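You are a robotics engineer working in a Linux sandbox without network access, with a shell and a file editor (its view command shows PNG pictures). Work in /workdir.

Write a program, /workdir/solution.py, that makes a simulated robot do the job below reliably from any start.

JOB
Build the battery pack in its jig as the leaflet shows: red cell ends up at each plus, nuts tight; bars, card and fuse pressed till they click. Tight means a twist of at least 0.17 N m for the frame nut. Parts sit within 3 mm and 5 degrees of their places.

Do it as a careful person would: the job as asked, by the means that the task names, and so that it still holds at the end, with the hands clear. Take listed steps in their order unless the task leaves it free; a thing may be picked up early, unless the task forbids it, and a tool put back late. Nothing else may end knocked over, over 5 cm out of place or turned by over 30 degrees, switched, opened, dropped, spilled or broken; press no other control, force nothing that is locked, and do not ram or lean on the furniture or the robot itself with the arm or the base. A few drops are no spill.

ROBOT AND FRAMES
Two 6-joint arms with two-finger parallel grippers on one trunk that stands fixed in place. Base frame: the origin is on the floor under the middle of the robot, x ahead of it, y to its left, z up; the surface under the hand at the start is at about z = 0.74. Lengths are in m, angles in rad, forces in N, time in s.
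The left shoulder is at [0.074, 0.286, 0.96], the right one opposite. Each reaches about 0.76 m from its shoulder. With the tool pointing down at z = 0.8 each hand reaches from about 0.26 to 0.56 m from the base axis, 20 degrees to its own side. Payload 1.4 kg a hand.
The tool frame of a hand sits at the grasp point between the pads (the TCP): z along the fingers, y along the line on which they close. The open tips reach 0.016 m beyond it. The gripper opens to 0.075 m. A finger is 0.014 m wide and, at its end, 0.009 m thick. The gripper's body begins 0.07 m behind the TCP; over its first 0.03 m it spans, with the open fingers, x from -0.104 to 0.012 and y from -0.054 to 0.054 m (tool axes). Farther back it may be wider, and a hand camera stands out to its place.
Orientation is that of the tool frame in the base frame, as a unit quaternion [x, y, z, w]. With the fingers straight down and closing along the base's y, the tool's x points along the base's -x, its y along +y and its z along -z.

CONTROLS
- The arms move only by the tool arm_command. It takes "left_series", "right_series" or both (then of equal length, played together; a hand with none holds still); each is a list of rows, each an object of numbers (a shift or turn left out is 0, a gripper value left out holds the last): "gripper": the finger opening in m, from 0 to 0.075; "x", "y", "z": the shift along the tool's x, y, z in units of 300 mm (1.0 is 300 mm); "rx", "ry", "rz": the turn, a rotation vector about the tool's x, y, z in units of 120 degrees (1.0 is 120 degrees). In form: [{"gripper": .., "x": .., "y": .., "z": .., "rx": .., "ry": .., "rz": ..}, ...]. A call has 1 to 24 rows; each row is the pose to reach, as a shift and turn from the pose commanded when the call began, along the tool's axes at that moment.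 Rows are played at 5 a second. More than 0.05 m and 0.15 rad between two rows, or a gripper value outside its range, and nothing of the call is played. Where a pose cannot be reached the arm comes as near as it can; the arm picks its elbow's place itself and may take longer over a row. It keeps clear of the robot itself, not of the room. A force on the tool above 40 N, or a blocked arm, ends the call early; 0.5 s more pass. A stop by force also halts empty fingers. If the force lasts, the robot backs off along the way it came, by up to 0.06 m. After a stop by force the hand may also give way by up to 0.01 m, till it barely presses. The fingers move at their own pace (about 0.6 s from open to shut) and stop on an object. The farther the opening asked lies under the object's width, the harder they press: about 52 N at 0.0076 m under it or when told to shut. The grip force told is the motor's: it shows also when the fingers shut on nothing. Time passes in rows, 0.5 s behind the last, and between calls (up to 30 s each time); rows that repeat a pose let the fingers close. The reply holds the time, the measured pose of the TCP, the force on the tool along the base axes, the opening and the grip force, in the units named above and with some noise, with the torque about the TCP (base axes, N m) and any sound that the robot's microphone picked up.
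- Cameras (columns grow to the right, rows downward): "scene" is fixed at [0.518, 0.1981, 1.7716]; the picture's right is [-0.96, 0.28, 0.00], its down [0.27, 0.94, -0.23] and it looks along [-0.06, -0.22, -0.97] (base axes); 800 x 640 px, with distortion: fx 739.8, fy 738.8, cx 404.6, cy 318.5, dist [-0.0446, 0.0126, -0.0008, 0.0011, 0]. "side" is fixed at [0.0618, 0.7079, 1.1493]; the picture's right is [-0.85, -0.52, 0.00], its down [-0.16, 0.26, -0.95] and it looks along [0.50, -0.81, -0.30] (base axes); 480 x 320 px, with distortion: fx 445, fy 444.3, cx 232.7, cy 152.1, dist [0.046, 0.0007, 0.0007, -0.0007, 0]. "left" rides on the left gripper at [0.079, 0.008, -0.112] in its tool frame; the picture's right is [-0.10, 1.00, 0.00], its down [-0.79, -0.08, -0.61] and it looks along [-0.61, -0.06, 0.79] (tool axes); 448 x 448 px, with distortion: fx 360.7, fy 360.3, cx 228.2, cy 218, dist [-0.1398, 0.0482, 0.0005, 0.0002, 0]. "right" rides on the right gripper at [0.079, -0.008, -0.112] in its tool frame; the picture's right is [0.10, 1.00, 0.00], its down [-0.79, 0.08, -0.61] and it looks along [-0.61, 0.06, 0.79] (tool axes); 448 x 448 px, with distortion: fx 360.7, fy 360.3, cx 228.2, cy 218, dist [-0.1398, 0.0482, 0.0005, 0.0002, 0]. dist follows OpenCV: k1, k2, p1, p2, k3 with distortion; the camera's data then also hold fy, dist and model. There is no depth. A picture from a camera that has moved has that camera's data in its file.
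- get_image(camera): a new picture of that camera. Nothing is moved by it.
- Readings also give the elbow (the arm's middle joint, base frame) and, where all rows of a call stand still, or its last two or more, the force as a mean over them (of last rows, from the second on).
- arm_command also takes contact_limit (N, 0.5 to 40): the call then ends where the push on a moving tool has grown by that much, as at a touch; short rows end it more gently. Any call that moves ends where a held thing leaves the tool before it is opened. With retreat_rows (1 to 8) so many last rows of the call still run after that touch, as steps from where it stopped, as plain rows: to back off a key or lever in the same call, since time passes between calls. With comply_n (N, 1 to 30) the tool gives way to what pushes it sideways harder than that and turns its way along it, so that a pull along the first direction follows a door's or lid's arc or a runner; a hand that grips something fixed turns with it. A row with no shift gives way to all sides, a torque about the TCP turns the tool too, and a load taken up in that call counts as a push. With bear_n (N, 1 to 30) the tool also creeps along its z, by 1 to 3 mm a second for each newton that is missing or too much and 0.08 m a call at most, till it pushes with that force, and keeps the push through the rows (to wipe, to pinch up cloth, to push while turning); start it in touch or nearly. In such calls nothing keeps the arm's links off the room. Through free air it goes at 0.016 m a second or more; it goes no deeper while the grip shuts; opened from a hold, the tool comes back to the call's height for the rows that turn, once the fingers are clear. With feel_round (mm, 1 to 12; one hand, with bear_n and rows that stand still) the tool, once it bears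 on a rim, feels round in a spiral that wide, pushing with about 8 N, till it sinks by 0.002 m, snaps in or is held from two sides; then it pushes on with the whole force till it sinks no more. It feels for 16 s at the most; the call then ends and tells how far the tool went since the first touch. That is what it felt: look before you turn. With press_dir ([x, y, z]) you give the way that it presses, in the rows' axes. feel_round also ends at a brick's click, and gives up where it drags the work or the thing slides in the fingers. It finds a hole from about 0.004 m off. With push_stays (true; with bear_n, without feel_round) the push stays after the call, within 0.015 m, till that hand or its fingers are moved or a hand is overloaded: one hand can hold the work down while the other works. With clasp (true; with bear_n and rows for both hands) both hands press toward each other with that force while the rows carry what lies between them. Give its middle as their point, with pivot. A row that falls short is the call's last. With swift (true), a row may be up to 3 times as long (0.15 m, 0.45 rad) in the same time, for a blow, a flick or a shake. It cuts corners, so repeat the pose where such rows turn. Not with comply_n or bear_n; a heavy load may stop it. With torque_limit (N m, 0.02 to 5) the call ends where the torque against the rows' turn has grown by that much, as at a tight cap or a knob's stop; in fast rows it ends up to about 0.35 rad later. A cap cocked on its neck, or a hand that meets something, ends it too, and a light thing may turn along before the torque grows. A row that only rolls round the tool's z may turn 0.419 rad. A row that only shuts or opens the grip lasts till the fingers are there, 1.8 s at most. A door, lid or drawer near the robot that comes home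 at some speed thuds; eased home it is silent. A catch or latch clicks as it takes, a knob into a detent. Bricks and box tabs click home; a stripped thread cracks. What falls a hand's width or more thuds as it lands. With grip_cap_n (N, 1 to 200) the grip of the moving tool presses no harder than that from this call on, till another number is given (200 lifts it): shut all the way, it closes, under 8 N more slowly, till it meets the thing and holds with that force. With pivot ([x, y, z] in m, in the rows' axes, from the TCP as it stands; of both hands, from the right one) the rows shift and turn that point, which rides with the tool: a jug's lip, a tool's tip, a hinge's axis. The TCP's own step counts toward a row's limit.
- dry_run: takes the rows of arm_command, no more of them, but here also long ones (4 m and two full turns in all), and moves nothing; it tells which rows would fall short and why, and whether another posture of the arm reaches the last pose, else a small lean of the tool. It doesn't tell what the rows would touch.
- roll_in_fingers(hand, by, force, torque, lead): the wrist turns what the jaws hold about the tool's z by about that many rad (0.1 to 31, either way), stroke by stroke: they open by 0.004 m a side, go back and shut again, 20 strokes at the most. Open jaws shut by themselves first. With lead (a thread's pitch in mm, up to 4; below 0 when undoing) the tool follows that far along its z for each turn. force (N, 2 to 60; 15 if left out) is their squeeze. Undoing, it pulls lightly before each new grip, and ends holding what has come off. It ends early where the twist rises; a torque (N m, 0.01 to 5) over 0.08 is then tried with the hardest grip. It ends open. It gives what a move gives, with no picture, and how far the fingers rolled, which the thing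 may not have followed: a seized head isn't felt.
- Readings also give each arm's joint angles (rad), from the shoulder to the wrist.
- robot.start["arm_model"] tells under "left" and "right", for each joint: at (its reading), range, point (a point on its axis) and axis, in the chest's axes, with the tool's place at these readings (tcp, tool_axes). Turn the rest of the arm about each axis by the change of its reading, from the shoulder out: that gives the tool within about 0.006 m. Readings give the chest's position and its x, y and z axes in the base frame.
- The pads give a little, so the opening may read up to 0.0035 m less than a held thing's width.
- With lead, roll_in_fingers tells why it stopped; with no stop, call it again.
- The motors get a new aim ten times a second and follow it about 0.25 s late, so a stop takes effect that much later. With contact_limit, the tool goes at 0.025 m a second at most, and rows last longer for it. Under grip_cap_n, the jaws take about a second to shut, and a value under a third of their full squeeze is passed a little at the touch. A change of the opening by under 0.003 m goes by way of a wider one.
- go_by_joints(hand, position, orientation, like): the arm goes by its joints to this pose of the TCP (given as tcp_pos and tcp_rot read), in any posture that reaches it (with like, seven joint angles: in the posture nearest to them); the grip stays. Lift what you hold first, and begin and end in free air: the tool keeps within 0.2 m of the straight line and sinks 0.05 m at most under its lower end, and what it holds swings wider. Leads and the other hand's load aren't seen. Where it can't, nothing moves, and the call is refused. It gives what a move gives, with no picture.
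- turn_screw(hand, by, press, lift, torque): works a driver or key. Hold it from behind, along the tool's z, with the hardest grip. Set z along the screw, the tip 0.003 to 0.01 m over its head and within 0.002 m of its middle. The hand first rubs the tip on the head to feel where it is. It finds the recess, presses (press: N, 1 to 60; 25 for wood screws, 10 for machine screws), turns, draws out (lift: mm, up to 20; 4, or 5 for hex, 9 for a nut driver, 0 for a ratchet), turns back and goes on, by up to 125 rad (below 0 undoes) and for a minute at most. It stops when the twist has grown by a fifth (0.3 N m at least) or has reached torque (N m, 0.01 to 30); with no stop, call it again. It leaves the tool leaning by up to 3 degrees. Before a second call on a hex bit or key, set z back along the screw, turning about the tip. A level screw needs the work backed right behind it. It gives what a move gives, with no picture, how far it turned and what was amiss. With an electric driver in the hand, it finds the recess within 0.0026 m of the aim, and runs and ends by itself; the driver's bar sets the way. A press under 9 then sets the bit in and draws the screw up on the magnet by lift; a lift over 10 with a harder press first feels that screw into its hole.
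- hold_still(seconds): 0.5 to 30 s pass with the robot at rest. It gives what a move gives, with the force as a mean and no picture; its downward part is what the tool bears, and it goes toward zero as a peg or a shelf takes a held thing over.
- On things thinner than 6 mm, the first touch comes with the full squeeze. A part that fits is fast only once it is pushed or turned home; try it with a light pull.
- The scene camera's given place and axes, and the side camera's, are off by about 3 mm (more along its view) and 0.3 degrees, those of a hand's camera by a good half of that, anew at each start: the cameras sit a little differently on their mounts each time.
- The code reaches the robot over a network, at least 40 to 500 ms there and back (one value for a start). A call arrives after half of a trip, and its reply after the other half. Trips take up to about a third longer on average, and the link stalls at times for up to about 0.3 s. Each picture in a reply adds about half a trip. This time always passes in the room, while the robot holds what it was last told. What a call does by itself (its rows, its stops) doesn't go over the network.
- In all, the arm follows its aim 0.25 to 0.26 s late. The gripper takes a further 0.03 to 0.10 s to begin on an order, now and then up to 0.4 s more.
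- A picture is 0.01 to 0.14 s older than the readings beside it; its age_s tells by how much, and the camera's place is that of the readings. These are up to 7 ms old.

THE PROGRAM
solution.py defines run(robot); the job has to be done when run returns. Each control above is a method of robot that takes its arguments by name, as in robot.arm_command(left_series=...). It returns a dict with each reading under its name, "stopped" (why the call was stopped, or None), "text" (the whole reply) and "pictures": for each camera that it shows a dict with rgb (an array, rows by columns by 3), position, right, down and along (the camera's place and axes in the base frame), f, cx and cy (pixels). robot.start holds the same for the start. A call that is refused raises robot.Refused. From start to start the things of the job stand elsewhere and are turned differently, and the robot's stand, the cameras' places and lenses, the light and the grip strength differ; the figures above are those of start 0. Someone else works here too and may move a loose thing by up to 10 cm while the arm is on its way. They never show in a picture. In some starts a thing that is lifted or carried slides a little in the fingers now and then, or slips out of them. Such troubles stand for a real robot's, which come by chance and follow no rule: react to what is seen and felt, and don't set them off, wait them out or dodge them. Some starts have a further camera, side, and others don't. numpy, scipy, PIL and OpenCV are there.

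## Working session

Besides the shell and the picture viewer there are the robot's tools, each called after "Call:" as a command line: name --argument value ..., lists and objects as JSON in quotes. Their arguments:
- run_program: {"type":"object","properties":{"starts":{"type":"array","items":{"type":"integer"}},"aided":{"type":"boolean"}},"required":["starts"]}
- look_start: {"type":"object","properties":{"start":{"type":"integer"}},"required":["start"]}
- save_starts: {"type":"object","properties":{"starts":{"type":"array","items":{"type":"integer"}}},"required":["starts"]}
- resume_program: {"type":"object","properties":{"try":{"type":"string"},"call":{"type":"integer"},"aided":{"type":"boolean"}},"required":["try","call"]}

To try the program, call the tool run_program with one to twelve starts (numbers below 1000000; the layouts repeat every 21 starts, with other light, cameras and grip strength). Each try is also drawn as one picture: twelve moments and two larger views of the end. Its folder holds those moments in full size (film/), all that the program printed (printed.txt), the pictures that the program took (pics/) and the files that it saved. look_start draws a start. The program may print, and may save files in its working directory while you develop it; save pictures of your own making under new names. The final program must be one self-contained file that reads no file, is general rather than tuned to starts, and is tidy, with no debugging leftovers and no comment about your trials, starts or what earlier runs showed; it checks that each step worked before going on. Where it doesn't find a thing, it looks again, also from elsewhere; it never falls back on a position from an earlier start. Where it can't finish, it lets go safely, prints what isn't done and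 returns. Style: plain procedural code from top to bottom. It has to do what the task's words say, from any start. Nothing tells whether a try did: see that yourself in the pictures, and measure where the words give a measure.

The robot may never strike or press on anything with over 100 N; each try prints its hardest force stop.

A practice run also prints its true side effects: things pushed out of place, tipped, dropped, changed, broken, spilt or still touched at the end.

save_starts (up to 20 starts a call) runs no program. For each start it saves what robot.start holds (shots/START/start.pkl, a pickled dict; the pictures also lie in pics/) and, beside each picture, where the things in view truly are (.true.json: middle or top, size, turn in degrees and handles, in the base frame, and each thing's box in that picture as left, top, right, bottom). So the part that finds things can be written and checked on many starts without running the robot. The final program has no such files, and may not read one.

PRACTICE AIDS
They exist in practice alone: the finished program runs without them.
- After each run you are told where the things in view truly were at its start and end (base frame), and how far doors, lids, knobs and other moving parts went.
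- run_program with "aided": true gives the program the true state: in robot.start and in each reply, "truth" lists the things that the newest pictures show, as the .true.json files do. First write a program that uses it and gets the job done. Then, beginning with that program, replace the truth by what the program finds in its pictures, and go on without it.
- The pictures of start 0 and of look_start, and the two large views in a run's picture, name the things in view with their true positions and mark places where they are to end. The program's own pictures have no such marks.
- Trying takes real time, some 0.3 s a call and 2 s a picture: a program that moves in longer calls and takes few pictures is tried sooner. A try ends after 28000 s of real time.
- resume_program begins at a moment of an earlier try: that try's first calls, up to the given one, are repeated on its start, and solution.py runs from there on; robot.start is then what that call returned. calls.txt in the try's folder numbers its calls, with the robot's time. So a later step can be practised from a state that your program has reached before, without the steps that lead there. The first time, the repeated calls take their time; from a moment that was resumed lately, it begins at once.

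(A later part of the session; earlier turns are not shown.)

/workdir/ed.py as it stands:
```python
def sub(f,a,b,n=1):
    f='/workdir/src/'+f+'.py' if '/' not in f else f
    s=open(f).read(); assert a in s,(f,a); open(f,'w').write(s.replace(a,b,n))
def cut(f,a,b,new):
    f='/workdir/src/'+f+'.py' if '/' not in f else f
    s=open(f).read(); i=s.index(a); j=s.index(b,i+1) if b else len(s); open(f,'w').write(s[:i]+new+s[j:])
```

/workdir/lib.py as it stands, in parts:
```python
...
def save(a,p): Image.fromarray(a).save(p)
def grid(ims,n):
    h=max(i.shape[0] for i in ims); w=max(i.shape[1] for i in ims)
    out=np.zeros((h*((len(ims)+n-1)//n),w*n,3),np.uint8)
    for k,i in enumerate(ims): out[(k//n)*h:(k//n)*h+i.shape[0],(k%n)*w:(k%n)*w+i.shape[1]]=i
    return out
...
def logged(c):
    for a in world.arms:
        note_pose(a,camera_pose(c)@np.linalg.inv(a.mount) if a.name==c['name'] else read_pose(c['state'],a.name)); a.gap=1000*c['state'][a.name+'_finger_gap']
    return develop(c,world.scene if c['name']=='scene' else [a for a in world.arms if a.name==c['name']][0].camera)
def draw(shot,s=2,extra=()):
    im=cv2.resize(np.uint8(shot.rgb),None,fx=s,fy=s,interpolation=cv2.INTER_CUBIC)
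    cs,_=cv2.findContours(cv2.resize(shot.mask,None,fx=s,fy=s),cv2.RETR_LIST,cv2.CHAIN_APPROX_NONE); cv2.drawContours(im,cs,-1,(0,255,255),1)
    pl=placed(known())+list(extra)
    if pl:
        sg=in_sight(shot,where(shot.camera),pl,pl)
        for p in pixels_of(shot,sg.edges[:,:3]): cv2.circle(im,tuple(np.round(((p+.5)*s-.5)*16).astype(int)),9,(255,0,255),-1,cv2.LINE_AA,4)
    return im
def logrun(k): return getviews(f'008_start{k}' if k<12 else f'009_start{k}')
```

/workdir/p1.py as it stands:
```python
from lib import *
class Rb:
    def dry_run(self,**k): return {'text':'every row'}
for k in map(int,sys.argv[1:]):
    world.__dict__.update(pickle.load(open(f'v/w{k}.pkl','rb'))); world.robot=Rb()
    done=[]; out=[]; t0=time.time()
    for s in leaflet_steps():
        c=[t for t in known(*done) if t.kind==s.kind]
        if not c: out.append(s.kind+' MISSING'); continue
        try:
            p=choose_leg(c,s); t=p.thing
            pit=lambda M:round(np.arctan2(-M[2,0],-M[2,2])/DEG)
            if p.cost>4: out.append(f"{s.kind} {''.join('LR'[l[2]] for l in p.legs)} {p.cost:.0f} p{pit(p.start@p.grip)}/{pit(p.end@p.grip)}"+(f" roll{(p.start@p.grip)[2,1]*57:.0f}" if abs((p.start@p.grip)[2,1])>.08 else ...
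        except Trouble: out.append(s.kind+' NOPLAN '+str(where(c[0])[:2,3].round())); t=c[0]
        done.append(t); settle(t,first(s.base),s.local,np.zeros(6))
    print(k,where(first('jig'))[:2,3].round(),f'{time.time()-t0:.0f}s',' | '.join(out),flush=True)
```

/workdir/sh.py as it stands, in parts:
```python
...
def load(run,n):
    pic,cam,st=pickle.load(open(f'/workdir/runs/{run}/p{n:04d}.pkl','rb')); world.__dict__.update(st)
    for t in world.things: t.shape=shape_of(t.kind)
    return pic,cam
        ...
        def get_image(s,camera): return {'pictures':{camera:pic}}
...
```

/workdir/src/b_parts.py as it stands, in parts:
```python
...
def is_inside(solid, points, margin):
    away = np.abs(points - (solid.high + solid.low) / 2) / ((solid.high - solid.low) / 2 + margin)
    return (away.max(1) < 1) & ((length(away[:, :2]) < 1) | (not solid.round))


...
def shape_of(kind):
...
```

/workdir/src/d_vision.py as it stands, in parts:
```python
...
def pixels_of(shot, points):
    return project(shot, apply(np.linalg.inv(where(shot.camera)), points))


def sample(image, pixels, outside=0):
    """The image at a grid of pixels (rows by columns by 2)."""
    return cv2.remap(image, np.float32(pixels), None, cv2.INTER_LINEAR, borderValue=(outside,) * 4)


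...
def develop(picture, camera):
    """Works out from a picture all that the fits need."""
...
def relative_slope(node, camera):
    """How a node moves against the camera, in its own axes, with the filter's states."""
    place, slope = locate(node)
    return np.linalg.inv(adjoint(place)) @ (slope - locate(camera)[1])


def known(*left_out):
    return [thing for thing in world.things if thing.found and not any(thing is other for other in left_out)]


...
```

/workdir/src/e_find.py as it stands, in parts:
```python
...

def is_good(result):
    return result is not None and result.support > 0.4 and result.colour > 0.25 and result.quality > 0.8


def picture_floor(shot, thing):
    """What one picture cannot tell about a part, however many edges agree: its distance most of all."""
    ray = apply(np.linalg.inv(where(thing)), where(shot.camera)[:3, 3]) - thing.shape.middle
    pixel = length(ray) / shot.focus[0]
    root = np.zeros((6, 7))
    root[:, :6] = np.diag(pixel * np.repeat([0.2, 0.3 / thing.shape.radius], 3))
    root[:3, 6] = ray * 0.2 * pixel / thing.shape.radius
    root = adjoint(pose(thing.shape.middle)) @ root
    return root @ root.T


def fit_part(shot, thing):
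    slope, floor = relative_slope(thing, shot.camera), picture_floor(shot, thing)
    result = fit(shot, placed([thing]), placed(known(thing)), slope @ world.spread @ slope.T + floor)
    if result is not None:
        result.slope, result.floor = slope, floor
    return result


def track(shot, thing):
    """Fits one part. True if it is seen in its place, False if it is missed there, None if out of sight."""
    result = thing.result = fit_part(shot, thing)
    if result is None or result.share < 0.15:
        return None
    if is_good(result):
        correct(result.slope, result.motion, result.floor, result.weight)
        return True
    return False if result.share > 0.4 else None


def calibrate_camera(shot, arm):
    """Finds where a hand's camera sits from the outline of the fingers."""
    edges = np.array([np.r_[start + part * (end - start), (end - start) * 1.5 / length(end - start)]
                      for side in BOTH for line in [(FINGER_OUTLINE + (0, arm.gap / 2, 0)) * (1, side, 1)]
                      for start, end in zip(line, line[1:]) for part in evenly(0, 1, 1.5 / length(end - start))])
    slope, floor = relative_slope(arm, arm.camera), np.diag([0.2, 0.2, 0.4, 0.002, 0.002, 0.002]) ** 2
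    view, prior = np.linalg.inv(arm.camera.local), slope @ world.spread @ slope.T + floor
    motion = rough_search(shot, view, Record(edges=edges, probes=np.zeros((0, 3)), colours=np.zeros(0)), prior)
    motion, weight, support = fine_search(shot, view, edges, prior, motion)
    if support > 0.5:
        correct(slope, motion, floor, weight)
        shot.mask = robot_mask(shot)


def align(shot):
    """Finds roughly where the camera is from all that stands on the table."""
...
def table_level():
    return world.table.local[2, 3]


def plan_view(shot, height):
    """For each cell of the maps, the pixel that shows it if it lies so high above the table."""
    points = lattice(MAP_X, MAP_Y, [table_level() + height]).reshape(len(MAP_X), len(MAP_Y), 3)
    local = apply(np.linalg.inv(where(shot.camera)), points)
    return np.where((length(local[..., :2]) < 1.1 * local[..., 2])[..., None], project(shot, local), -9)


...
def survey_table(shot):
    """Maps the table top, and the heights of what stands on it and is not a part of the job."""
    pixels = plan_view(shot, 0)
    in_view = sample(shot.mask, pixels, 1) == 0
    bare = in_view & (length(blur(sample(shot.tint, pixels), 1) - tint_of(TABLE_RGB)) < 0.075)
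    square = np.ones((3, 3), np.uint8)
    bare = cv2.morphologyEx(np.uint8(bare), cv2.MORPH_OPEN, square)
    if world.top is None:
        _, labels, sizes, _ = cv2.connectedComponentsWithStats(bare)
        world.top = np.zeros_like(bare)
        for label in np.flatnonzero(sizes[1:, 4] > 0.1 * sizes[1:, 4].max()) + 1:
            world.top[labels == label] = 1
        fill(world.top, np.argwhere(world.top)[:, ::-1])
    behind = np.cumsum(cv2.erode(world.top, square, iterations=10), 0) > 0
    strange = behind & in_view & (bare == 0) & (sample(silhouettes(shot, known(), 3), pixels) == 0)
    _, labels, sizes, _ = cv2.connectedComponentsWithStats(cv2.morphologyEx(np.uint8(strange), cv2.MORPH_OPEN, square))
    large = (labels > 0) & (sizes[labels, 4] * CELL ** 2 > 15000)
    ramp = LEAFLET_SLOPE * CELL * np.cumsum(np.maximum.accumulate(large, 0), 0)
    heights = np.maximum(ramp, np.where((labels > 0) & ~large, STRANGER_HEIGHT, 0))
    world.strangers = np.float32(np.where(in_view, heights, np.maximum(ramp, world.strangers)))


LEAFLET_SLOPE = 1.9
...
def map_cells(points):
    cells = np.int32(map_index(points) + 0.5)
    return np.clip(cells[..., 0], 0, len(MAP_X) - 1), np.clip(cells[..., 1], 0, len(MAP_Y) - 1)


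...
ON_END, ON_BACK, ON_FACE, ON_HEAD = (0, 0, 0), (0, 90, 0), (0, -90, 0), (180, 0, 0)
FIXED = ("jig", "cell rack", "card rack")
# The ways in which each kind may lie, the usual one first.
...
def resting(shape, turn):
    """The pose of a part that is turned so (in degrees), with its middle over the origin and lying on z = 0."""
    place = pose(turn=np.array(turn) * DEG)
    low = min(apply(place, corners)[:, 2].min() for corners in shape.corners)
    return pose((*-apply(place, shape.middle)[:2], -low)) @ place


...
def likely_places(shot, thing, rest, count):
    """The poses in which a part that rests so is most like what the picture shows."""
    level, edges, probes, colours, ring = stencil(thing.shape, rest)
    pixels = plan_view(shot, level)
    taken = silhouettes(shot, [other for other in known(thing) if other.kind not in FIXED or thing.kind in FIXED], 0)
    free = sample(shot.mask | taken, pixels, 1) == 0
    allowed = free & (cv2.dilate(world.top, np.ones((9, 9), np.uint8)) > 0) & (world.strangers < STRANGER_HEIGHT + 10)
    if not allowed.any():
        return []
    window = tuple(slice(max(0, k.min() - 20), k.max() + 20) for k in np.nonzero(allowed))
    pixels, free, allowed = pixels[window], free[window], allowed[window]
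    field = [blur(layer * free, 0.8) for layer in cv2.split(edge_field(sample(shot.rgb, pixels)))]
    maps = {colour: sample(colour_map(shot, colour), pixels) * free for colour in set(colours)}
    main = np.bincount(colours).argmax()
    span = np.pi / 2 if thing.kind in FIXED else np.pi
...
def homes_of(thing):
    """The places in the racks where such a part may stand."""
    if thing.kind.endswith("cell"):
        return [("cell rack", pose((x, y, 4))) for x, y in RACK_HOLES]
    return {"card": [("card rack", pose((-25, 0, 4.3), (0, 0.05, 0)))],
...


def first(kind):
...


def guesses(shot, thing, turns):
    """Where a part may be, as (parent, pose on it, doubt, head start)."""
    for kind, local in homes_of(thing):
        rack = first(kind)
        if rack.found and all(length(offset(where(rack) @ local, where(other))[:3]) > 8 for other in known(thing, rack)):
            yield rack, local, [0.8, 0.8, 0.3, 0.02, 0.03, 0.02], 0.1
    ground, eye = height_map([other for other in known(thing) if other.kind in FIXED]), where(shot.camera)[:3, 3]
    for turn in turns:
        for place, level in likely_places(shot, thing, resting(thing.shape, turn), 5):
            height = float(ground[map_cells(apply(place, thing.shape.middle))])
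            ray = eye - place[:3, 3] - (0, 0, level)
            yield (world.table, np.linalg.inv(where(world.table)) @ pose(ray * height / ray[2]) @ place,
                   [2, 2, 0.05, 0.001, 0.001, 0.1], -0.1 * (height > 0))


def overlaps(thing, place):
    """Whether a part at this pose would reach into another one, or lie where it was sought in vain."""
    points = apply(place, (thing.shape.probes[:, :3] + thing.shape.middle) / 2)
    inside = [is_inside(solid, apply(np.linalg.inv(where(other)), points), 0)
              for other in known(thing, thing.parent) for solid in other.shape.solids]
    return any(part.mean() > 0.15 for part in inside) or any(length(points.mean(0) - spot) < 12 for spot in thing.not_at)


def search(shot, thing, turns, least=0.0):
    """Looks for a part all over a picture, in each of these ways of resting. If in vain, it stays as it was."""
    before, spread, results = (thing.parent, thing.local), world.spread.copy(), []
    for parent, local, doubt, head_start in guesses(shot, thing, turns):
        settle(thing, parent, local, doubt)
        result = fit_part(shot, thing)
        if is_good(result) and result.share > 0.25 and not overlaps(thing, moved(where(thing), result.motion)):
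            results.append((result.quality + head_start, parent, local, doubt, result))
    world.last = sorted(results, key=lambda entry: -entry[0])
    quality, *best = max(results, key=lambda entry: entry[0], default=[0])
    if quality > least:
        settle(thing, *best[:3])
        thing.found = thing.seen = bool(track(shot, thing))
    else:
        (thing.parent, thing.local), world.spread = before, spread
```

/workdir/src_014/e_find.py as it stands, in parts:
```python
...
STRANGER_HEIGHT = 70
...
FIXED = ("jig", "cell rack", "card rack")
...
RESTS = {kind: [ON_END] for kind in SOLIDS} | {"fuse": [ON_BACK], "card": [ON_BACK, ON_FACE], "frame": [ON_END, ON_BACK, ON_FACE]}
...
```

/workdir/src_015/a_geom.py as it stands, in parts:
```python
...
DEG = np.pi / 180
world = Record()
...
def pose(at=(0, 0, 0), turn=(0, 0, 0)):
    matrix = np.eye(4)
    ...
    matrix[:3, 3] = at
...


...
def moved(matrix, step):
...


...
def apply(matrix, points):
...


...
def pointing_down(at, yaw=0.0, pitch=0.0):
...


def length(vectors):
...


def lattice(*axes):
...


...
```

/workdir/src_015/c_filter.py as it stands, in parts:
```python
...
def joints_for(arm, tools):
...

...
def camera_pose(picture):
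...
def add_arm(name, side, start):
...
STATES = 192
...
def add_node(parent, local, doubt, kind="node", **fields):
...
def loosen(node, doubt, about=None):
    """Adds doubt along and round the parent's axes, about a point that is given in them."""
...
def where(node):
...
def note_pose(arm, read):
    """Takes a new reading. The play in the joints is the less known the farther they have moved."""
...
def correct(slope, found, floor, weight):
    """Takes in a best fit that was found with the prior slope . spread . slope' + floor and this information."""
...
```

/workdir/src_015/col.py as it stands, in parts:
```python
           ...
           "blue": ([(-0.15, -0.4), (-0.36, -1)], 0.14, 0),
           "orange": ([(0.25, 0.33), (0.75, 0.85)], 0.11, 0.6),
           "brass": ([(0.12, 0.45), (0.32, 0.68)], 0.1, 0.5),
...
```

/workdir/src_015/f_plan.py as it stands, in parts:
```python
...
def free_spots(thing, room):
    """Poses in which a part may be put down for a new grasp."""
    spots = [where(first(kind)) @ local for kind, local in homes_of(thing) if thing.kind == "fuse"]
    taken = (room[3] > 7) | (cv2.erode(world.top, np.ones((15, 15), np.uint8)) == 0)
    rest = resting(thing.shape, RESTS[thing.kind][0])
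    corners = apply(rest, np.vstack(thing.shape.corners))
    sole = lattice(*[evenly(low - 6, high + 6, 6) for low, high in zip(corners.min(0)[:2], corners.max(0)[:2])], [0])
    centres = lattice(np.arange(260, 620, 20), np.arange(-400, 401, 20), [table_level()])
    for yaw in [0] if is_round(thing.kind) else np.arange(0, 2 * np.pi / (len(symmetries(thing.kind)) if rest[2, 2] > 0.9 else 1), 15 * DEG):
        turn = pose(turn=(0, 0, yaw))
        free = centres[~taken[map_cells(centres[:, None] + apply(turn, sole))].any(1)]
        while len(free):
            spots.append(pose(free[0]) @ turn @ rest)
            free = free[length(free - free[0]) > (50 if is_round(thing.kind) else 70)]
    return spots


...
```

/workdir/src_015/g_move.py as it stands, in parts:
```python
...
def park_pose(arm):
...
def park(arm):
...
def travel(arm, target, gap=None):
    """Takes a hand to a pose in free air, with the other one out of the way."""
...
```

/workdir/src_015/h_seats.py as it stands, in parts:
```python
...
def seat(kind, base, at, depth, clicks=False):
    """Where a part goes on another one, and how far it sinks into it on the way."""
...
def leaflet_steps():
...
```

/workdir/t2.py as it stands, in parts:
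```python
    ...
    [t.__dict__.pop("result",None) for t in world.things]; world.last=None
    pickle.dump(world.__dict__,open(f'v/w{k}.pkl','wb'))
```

View /workdir/v/a.png

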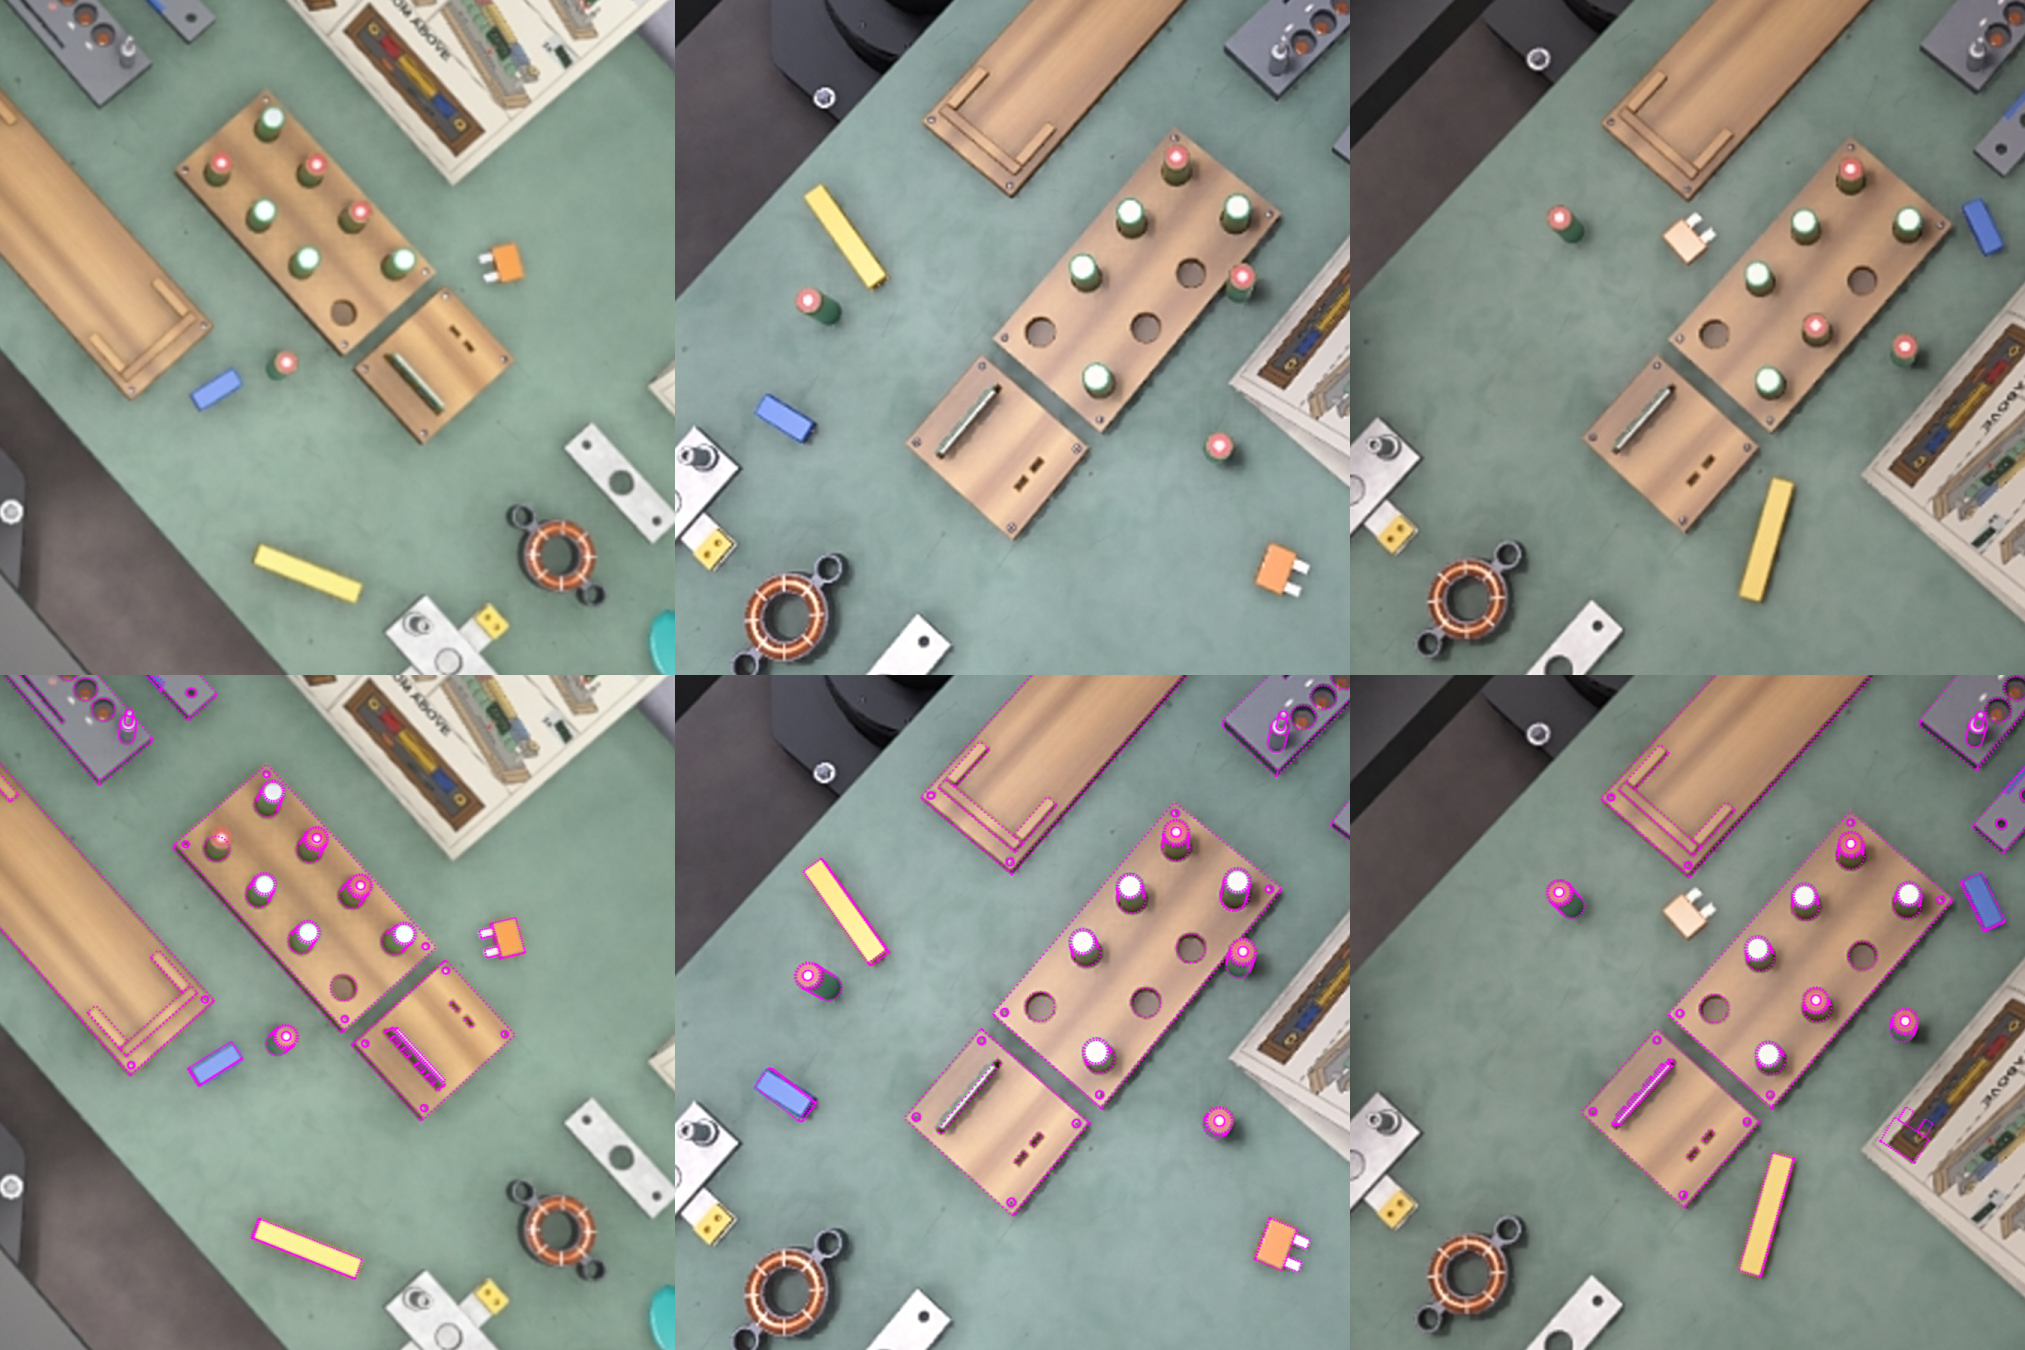

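```bash
cd /workdir; cat > q.py <<'E'
from lib import *
V,s=logrun(8); world.__dict__.update(pickle.load(open(f'v/w8.pkl','rb'))); shot=logged(V[0])
c=np.int32(pixels_of(shot,where(first('cell rack'))[:3,3]+(-40,-90,0))); x0,y0=np.clip(c-150,0,(500,340))
x,y=x0+int((1685-1350)/2.25),y0+int(243/2.25); print(shot.rgb[y,x],shot.tint[y,x],shot.glare[y,x])
ims=[]
for k in (0,2,6,7,10,11,12,16):
    V,s=logrun(k); world.__dict__.update(pickle.load(open(f'v/w{k}.pkl','rb'))); n=0
    for v in V[1:]:
        shot=logged(v); align(shot)
        for t in known():
            if t.kind!='card': track(shot,t)
        t=first('card'); ok=track(shot,t)
        if ok is False or (ok and n==0 and k<3):
            n+=1; r=t.result
            c=np.int32(pixels_of(shot,apply(where(t),t.shape.middle))); x0,y0=np.clip(c-50,0,348)
            a=draw(shot,4)[y0*4:y0*4+400,x0*4:x0*4+400].copy(); b=cv2.resize(np.uint8(shot.rgb),None,fx=4,fy=4,interpolation=cv2.INTER_CUBIC)[y0*4:y0*4+400,x0*4:x0*4+400]
            cv2.putText(a,f'{k} {r.support:.2f}/{r.colour:.2f}',(5,20),0,.7,(255,255,0),2); ims+=[b,a]
save(grid(ims[:20],4),'v/a.png')
E
OMP_NUM_THREADS=1 python q.py
```

```text
[249. 223. 200.] [0.1  0.14] 0.0
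```

View /workdir/v/a.png

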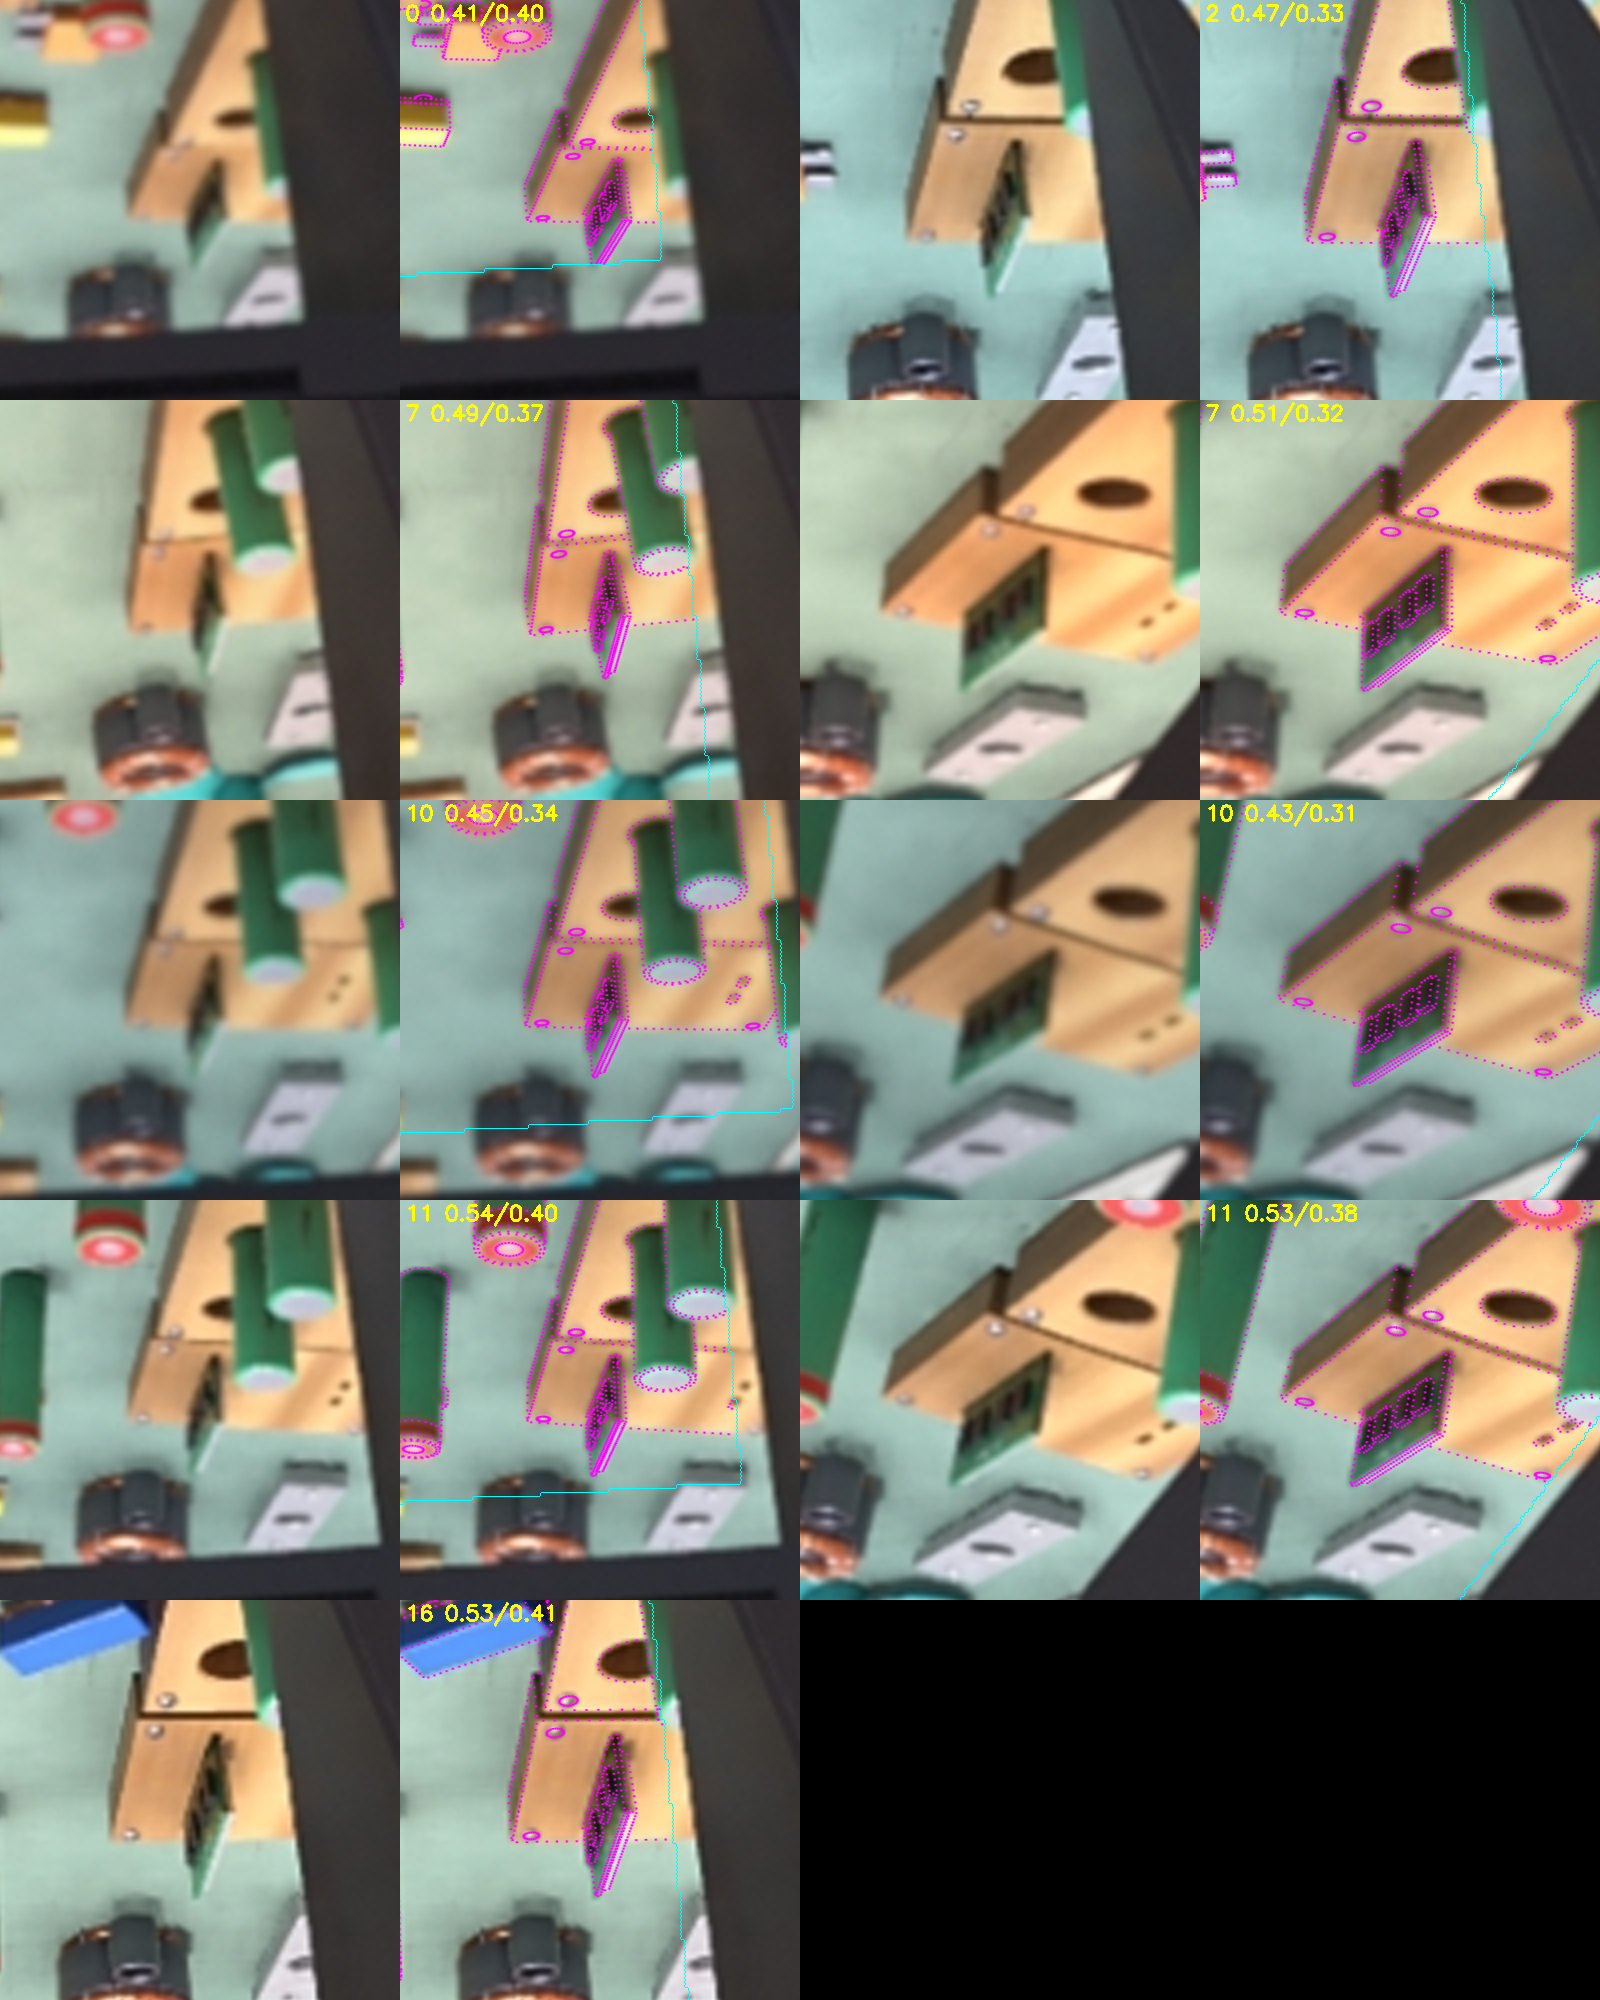

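```bash
cd /workdir; python - <<'E'
from ed import *
sub('col','"orange": ([(0.25, 0.33), (0.75, 0.85)], 0.11, 0.6)','"orange": ([(0.14, 0.18), (0.75, 0.85)], 0.1, 0.6)')
cut('e_find','def is_good','def picture_floor','''def verdict(result):
    """True if a fit shows its part, False if the part is clearly not there, None if it cannot tell."""
    if result is None or result.share < 0.15:
        return None
    if result.support > 0.4 and result.colour > 0.25 and result.quality > 0.8:
        return True
    return False if result.share > 0.4 and (result.quality < 0.6 or result.support < 0.35) else None


''')
cut('e_find','def track','def calibrate_camera','''def track(shot, thing):
    """Fits one part and, if it is seen, takes the fit in."""
    result = thing.result = fit_part(shot, thing)
    if verdict(result):
        correct(result.slope, result.motion, result.floor, result.weight)
    return verdict(result)


''')
sub('e_find',"if is_good(result) and result.share > 0.25 and not overlaps(thing, moved(where(thing), result.motion)):","if verdict(result) and result.share > 0.25 and is_possible(shot, thing, moved(where(thing), result.motion)):")
cut('e_find','def overlaps','def search','''def is_possible(shot, thing, place):
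    """A part cannot reach into another one. From afar, it is not taken to be where a near look missed it."""
    points = apply(place, (thing.shape.probes[:, :3] + thing.shape.middle) / 2)
    if shot.camera is world.scene and any(length(points.mean(0) - spot) < 12 for spot in thing.not_at):
        return False
    return all(is_inside(solid, apply(np.linalg.inv(where(other)), points), 0).mean() < 0.15
               for other in known(thing, thing.parent) for solid in other.shape.solids)


''')
sub('e_find',"def search(shot, thing, turns, least=0.0):","def search(shot, thing, turns, least):")
sub('e_find',"""    world.strangers = np.float32(np.where(in_view, heights, np.maximum(ramp, world.strangers)))
""","""    world.strangers = np.float32(np.where(in_view, heights, np.maximum(ramp, world.strangers)))
    world.leaflets = cv2.morphologyEx(np.uint8(large), cv2.MORPH_OPEN, square, iterations=15) | (ramp > 80)
""")
sub('e_find',"& (world.strangers < STRANGER_HEIGHT + 10)","& (world.leaflets == 0)")
sub('e_find',"resting(thing.shape, turn), 5)","resting(thing.shape, turn), 6)")
E
cat > src/i_look.py <<'E'

# ---------------------------------------------------------------- looking

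NUDGED = np.array([2.5, 2.5, 0.1, 0.002, 0.002, 0.08])
SLID = np.array([2, 0.1, 2, 0.004, 0.07, 0.004])
IN_PLAY = np.array([0.5, 0.5, 0.1, 0.001, 0.001, 0.003])


def is_loose(thing):
    return thing.kind not in FIXED and thing.parent.kind != "arm" and all(thing is not seat.thing for seat in world.seats)


def follow(shot, thing):
    """Tracks a part; one that may have moved, and is not seen in its place, is sought a little way round."""
    thing.seen, before = track(shot, thing), world.spread.copy()
    if thing.parent.kind == "arm":
        widenings = [2 * SLID, 3 * SLID]
    else:
        widenings = [2 * NUDGED] if thing.seen is False and is_loose(thing) else []
    for doubt in widenings:
        if not thing.seen:
            loosen(thing, doubt)
            thing.seen = track(shot, thing) or thing.seen
            world.spread = world.spread if thing.seen else before.copy()


def lose(thing):
    thing.not_at.append(apply(where(thing), thing.shape.middle))
    thing.found, thing.misses, thing.hunts = False, 0, 0


def look(arm):
    """Takes a picture with a hand's camera, and fits all that it shows."""
    picture = world.robot.get_image(camera=arm.name)["pictures"][arm.name]
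    note_pose(arm, camera_pose(picture) @ np.linalg.inv(arm.mount))
    shot = develop(picture, arm.camera)
    if arm.gap > 25 and not arm.held:
        calibrate_camera(shot, arm)
    slope = relative_slope(first("jig"), arm.camera)[:3]
    if np.trace(slope @ world.spread @ slope.T) > 4 ** 2:
        align(shot)
    for thing in known():
        follow(shot, thing)
        thing.misses = 0 if thing.seen else thing.misses + (thing.seen is False)
        if thing.misses > 1 and is_loose(thing):
            lose(thing)
    return shot


def look_from_above():
    return develop(world.robot.get_image(camera="scene")["pictures"]["scene"], world.scene)


def astray(shot):
    """The loose parts that are lost, or that a picture doesn't show in their places."""
    return [thing for thing in world.things if is_loose(thing)
            and (not thing.found or verdict(fit_part(shot, thing)) is False)]


def search_all(shot, things, ways, qualities):
    """Looks for these parts in so many of their ways of resting; the clearest finds are settled first."""
    for least in qualities:
        for thing in things:
            if not thing.seen:
                search(shot, thing, RESTS[thing.kind][:ways], least)


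def hunt():
    """Looks for lost parts with the hands' cameras, first where they were last and then all over the table."""
    lost = [thing for thing in world.things if not thing.found and thing.hunts < 2]
    views = list(lattice((290, 430, 570), np.arange(-420, 421, 140)))
    for thing in lost:
        thing.hunts, thing.seen = thing.hunts + 1, None
    while views and not all(thing.found for thing in lost):
        sought = next(thing for thing in lost if not thing.found)
        homes = homes_of(sought)
        last = sought.not_at[-1] if sought.not_at else where(first(homes[0][0] if homes else "jig"))[:3, 3]
        x, y = views.pop(length(np.array(views) - last[:2]).argmin())
        arm = world.arms[int(y < 0)]
        tool = pointing_down((0.7 * x + 50, y, table_level() + 150), 0, (x - 450) / 10 * DEG)
        if world.top[map_cells(np.array([x, y]))]:
            travel(arm, tool, 75)
            search_all(look(arm), [thing for thing in lost if not thing.found], None, [1.05])


def survey():
    """Checks the loose parts from above, and finds those that are not where they were."""
    if not astray(look_from_above()):
        return
    for arm in world.arms:
        park(arm)
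    shot = look_from_above()
    things = astray(shot)
    for thing in things:
        thing.seen = None
    search_all(shot, things, None, [1.25, 1])
    hunt()
    for arm in world.arms:
        park(arm)
    survey_table(look_from_above())


def set_up(robot):
    """Parks the arms and finds all parts in the scene camera's picture."""
    world.__dict__.update(robot=robot, state=np.zeros(STATES), spread=np.zeros((STATES, STATES)), used=0, nodes=[],
                          top=None, strangers=0, seats=leaflet_steps())
    world.table = add_node(None, pose((0, 0, 740)), [0, 0, 10, 0, 0, 0])
    world.scene = add_node(None, camera_pose(robot.start["pictures"]["scene"]), [3, 3, 5] + [0.005] * 3, balance=None)
    world.arms = [add_arm("left", 1, robot.start), add_arm("right", -1, robot.start)]
    kinds = [*FIXED, *sorted((seat.kind for seat in world.seats), key=lambda kind: -shape_of(kind).radius)]
    world.things = [add_node(world.table, np.eye(4), np.zeros(6), kind=kind, shape=shape_of(kind), found=False,
                             seen=None, misses=0, hunts=0, not_at=[]) for kind in kinds]
    for arm in world.arms:
        sweep(arm, np.linspace(joints_for(arm, arm.read), joints_for(arm, park_pose(arm)), 40), 75)
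    find_parts(look_from_above())


def find_parts(shot):
    survey_table(shot)
    world.leaflets *= 0
    search_all(shot, [thing for thing in world.things if thing.shape.radius > 60], 1, [0])
    survey_table(shot)
    search_all(shot, world.things, 1, [1.25, 1])
    survey_table(shot)


def get_bearings():
    """Lets each hand look at the table from a few sides, which tells how far off its readings are."""
    x, y, _ = where(first("jig"))[:3, 3]
    for arm in world.arms:
        for ahead, aside, height, yaw, pitch in ((0, 130, 220, -20, 0), (60, 100, 160, -80, 20), (40, 150, 140, 45, 5)):
            at = (min(x, 380) + ahead, y / 2 + arm.side * aside, table_level() + height)
            travel(arm, pointing_down(at, arm.side * yaw * DEG, pitch * DEG))
            look(arm)
E
cat > t2.py <<'E'
from lib import *
for k in map(int,sys.argv[2:]):
    V,s=logrun(k)
    class Rb:
        start=s
    sweep=lambda *a:None
    look_from_above=lambda:logged(V[0])
    t=time.time(); set_up(Rb()); shot=logged(V[0]); out=[]
    for th in world.things[3:]:
        r=fit_part(shot,th) if th.found else None
        if not th.found: out.append(th.kind+' MISSING')
        elif r.quality<1.2: out.append(f"{th.kind[:6]} {r.support:.2f}/{r.colour:.2f}")
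    print(k,f'{time.time()-t:.0f}s',' '.join(out),flush=True)
    o=np.uint8(sample(draw(shot,1),plan_view(shot,0))); o[world.strangers>0,1]//=2; o[world.top==0]//=2; o[world.leaflets>0,2]=255
    save(o[::-1,::-1][50:380,100:].copy(),f'v/det{k}.png')
    out=[]
    for c in V[1:]:
        shot=logged(c); a=shot.camera.parent
        if a.gap>25: calibrate_camera(shot,a)
        align(shot)
        for th in known():
            follow(shot,th)
            if th.seen is False: out.append(f'{th.kind}!{th.result.support:.2f}/{th.result.colour:.2f}')
        for th in world.things:
            if not th.found:
                th.seen=None; search_all(shot,[th],None,[1.05])
                if th.found: out.append(f'FOUND {th.kind} {th.result.support:.2f}/{th.result.colour:.2f} on {th.parent.kind}')
    print('    ',' '.join(out),'table',table_level().round(1),'astray',[t.kind for t in astray(logged(V[0]))],flush=True)
    [t.__dict__.pop("result",None) for t in world.things]; world.last=world.robot=None
    pickle.dump(world.__dict__,open(f'v/w{k}.pkl','wb'))
E
export OMP_NUM_THREADS=1; (python t2.py x 0 1 2 3 4 5 6 7 8 9 > v/t2a.txt 2>&1 &  python t2.py x 10 11 12 13 14 15 16 17 18 19 > v/t2b.txt 2>&1; wait); cat v/t2a.txt v/t2b.txt
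```

```text
Traceback (most recent call last):
  File "/workdir/t2.py", line 8, in <module>
    t=time.time(); set_up(Rb()); shot=logged(V[0]); out=[]
                   ~~~~~~^^^^^^
  File "i_look.py", line 114, in set_up
  File "g_move.py", line 117, in sweep
  File "g_move.py", line 27, in play
    pl=placed(known())+list(extra)
                ^^^^^^^^^^^^^^^^^^
  File "g_move.py", line 9, in act
    def grid(ims,n):
                ^^^^
AttributeError: 'Rb' object has no attribute 'arm_command'
Traceback (most recent call last):
  File "/workdir/t2.py", line 8, in <module>
    t=time.time(); set_up(Rb()); shot=logged(V[0]); out=[]
                   ~~~~~~^^^^^^
  File "i_look.py", line 114, in set_up
  File "g_move.py", line 117, in sweep
  File "g_move.py", line 27, in play
    pl=placed(known())+list(extra)
                ^^^^^^^^^^^^^^^^^^
  File "g_move.py", line 9, in act
    def grid(ims,n):
                ^^^^
AttributeError: 'Rb' object has no attribute 'arm_command'
```

```bash
cd /workdir; sed -i 's/^    sweep=lambda \*a:None/    lib.sweep=lambda *a:None/; s/^    look_from_above=lambda/    lib.look_from_above=lambda/; 1s/.*/from lib import *\nimport lib/' t2.py
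export OMP_NUM_THREADS=1; (python t2.py x 0 1 2 3 4 5 6 7 8 9 > v/t2a.txt 2>&1 &  python t2.py x 10 11 12 13 14 15 16 17 18 19 > v/t2b.txt 2>&1; wait); cat v/t2a.txt v/t2b.txt
```

```text
0 32s yellow 0.49/0.91 card 0.77/0.39 minus  0.60/0.95 minus  0.64/0.90 minus  0.59/0.94 nut 0.89/0.45
      table 739.0 astray []
1 20s card 0.67/0.42 plus c 0.48/0.78 minus  0.59/0.94
      table 739.7 astray []
2 27s card MISSING minus  0.59/0.93
     FOUND card 0.70/0.68 on card rack table 737.8 astray []
3 16s card MISSING plus c 0.63/0.81
     fuse!0.06/0.90 FOUND card 0.68/0.69 on card rack table 740.0 astray []
4 25s card 0.72/0.52 plus c 0.74/0.76 fuse 0.80/0.44 nut 0.85/0.47
      table 738.4 astray []
5 18s yellow 0.61/0.96 card 0.86/0.40 plus c 0.69/0.80 plus c 0.67/0.80 minus  0.64/0.93
      table 741.6 astray []
6 17s yellow 0.61/0.96 card 0.78/0.39 plus c 0.60/0.82 plus c 0.62/0.86 minus  0.61/0.91 minus  0.62/0.92 minus  0.59/0.91 minus  0.54/0.91 blue b 0.62/0.94
      table 741.8 astray []
7 16s card 0.80/0.50
     yellow bar!0.26/0.39 table 738.2 astray []
8 16s card 0.88/0.31 plus c 0.64/0.80 plus c 0.68/0.83
      table 739.7 astray []
9 18s card 0.74/0.47
      table 735.3 astray []
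10 28s card 0.81/0.48
      table 739.2 astray []
11 21s card 0.75/0.49
      table 737.4 astray []
12 28s card 0.77/0.49 minus  0.66/0.89
      table 736.5 astray []
13 15s card 0.78/0.60
      table 737.0 astray []
14 16s card 0.63/0.68 minus  0.71/0.79 fuse 0.89/0.38
      table 737.0 astray []
15 22s yellow 0.64/0.79 card 0.73/0.54
      table 741.5 astray []
16 21s card 0.79/0.46
      table 742.6 astray []
17 16s card 0.76/0.49
      table 736.3 astray []
18 16s card 0.83/0.53
      table 734.7 astray []
19 18s card 0.78/0.52
      table 739.9 astray []
```

```bash
cd /workdir; python - <<'E'
from ed import *
sub('f_plan','''    spots = [where(first(kind)) @ local for kind, local in homes_of(thing) if thing.kind == "fuse"]
''','''    spots = []
''')
sub('p1.py'.join(['/workdir/','']),"pit(p.start@p.grip)}/{pit(p.end@p.grip)}\"+(f\" roll{(p.start@p.grip)[2,1]*57:.0f}\" if abs((p.start@p.grip)[2,1])>.08 else '')","pit(where(t)@p.grip)}/{pit(where(p.base)@p.end@p.grip)}\"+(f\" roll{(where(t)@p.grip)[2,1]*57:.0f}\" if abs((where(t)@p.grip)[2,1])>.08 else '')")
E
export OMP_NUM_THREADS=1; (python p1.py 0 1 2 3 4 5 6 7 8 9 > v/t2a.txt 2>&1 &  python p1.py 10 11 12 13 14 15 16 17 18 19 > v/t2b.txt 2>&1; wait); cat v/t2a.txt v/t2b.txt
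```

```text
0 [416. -86.] 12s frame LL 20 p0/0 roll-12 | fuse RR 16 p8/8
1 [372.  47.] 8s fuse NOPLAN [ 613. -206.]
2 [374.  67.] 7s frame L 4 p15/15 | fuse RR 16 p8/8
3 [376. -81.] 6s frame L 4 p38/37 | fuse NOPLAN [ 752. -296.]
4 [367. -16.] 6s frame R 8 p45/45 | nut LR 8 p7/8 | fuse RR 21 p22/22
5 [379. -98.] 3s frame R 7 p-7/-7 | yellow bar R 9 p53/53 | fuse R 9 p-23/67
6 [ 365. -107.] 7s frame LL 18 p45/45 roll5 | nut LR 8 p7/8 | blue bar R 5 p23/22 | fuse R 8 p-30/60
7 [367. -19.] 7s frame L 6 p37/38 | nut LR 9 p30/30 | blue bar R 5 p45/45 | yellow bar R 4 p45/45 | fuse RR 16 p0/0
8 [ 321. -131.] 4s card R 6 p35/37 | fuse R 14 p-30/60
9 [375.  53.] 6s fuse RR 17 p15/15
10 [373. -18.] 11s fuse RR 15 p7/8
11 [365. -24.] 8s frame L 6 p45/45 | nut LR 8 p7/8 | fuse RR 17 p8/8
12 [ 406. -124.] 4s frame L 9 p52/52 | red bar R 5 p15/15 | fuse RR 15 p15/15
13 [ 374. -117.] 5s frame R 5 p45/45 | blue bar R 7 p30/30 | fuse RL 19 p15/15
14 [ 320. -130.] 7s frame R 4 p0/0 | nut LR 8 p15/15 | card R 6 p27/30 | fuse RL 21 p23/22
15 [422.  -2.] 9s frame LL 16 p0/0 roll-12 | nut LR 9 p30/30 | fuse RR 15 p7/8
16 [373.  73.] 7s red bar L 6 p-7/-7 | fuse LL 16 p8/8
17 [365.  -1.] 10s frame L 5 p37/38 | yellow bar NOPLAN [ 578. -278.] | fuse RR 16 p7/8
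18 [404. -28.] 5s frame L 5 p45/45 | nut LR 10 p37/38 | fuse RR 18 p15/15
19 [363. -80.] 5s fuse RR 17 p8/8
```

```bash
cd /workdir; python - <<'E'
from lib import *
ims=[np.array(Image.open(f'v/det{k}.png')) for k in (1,3,17,0,6,15)]
save(cv2.resize(grid(ims,2),None,fx=1.7,fy=1.7,interpolation=cv2.INTER_CUBIC),'v/a.png')
E
```

```text
(no output)
```

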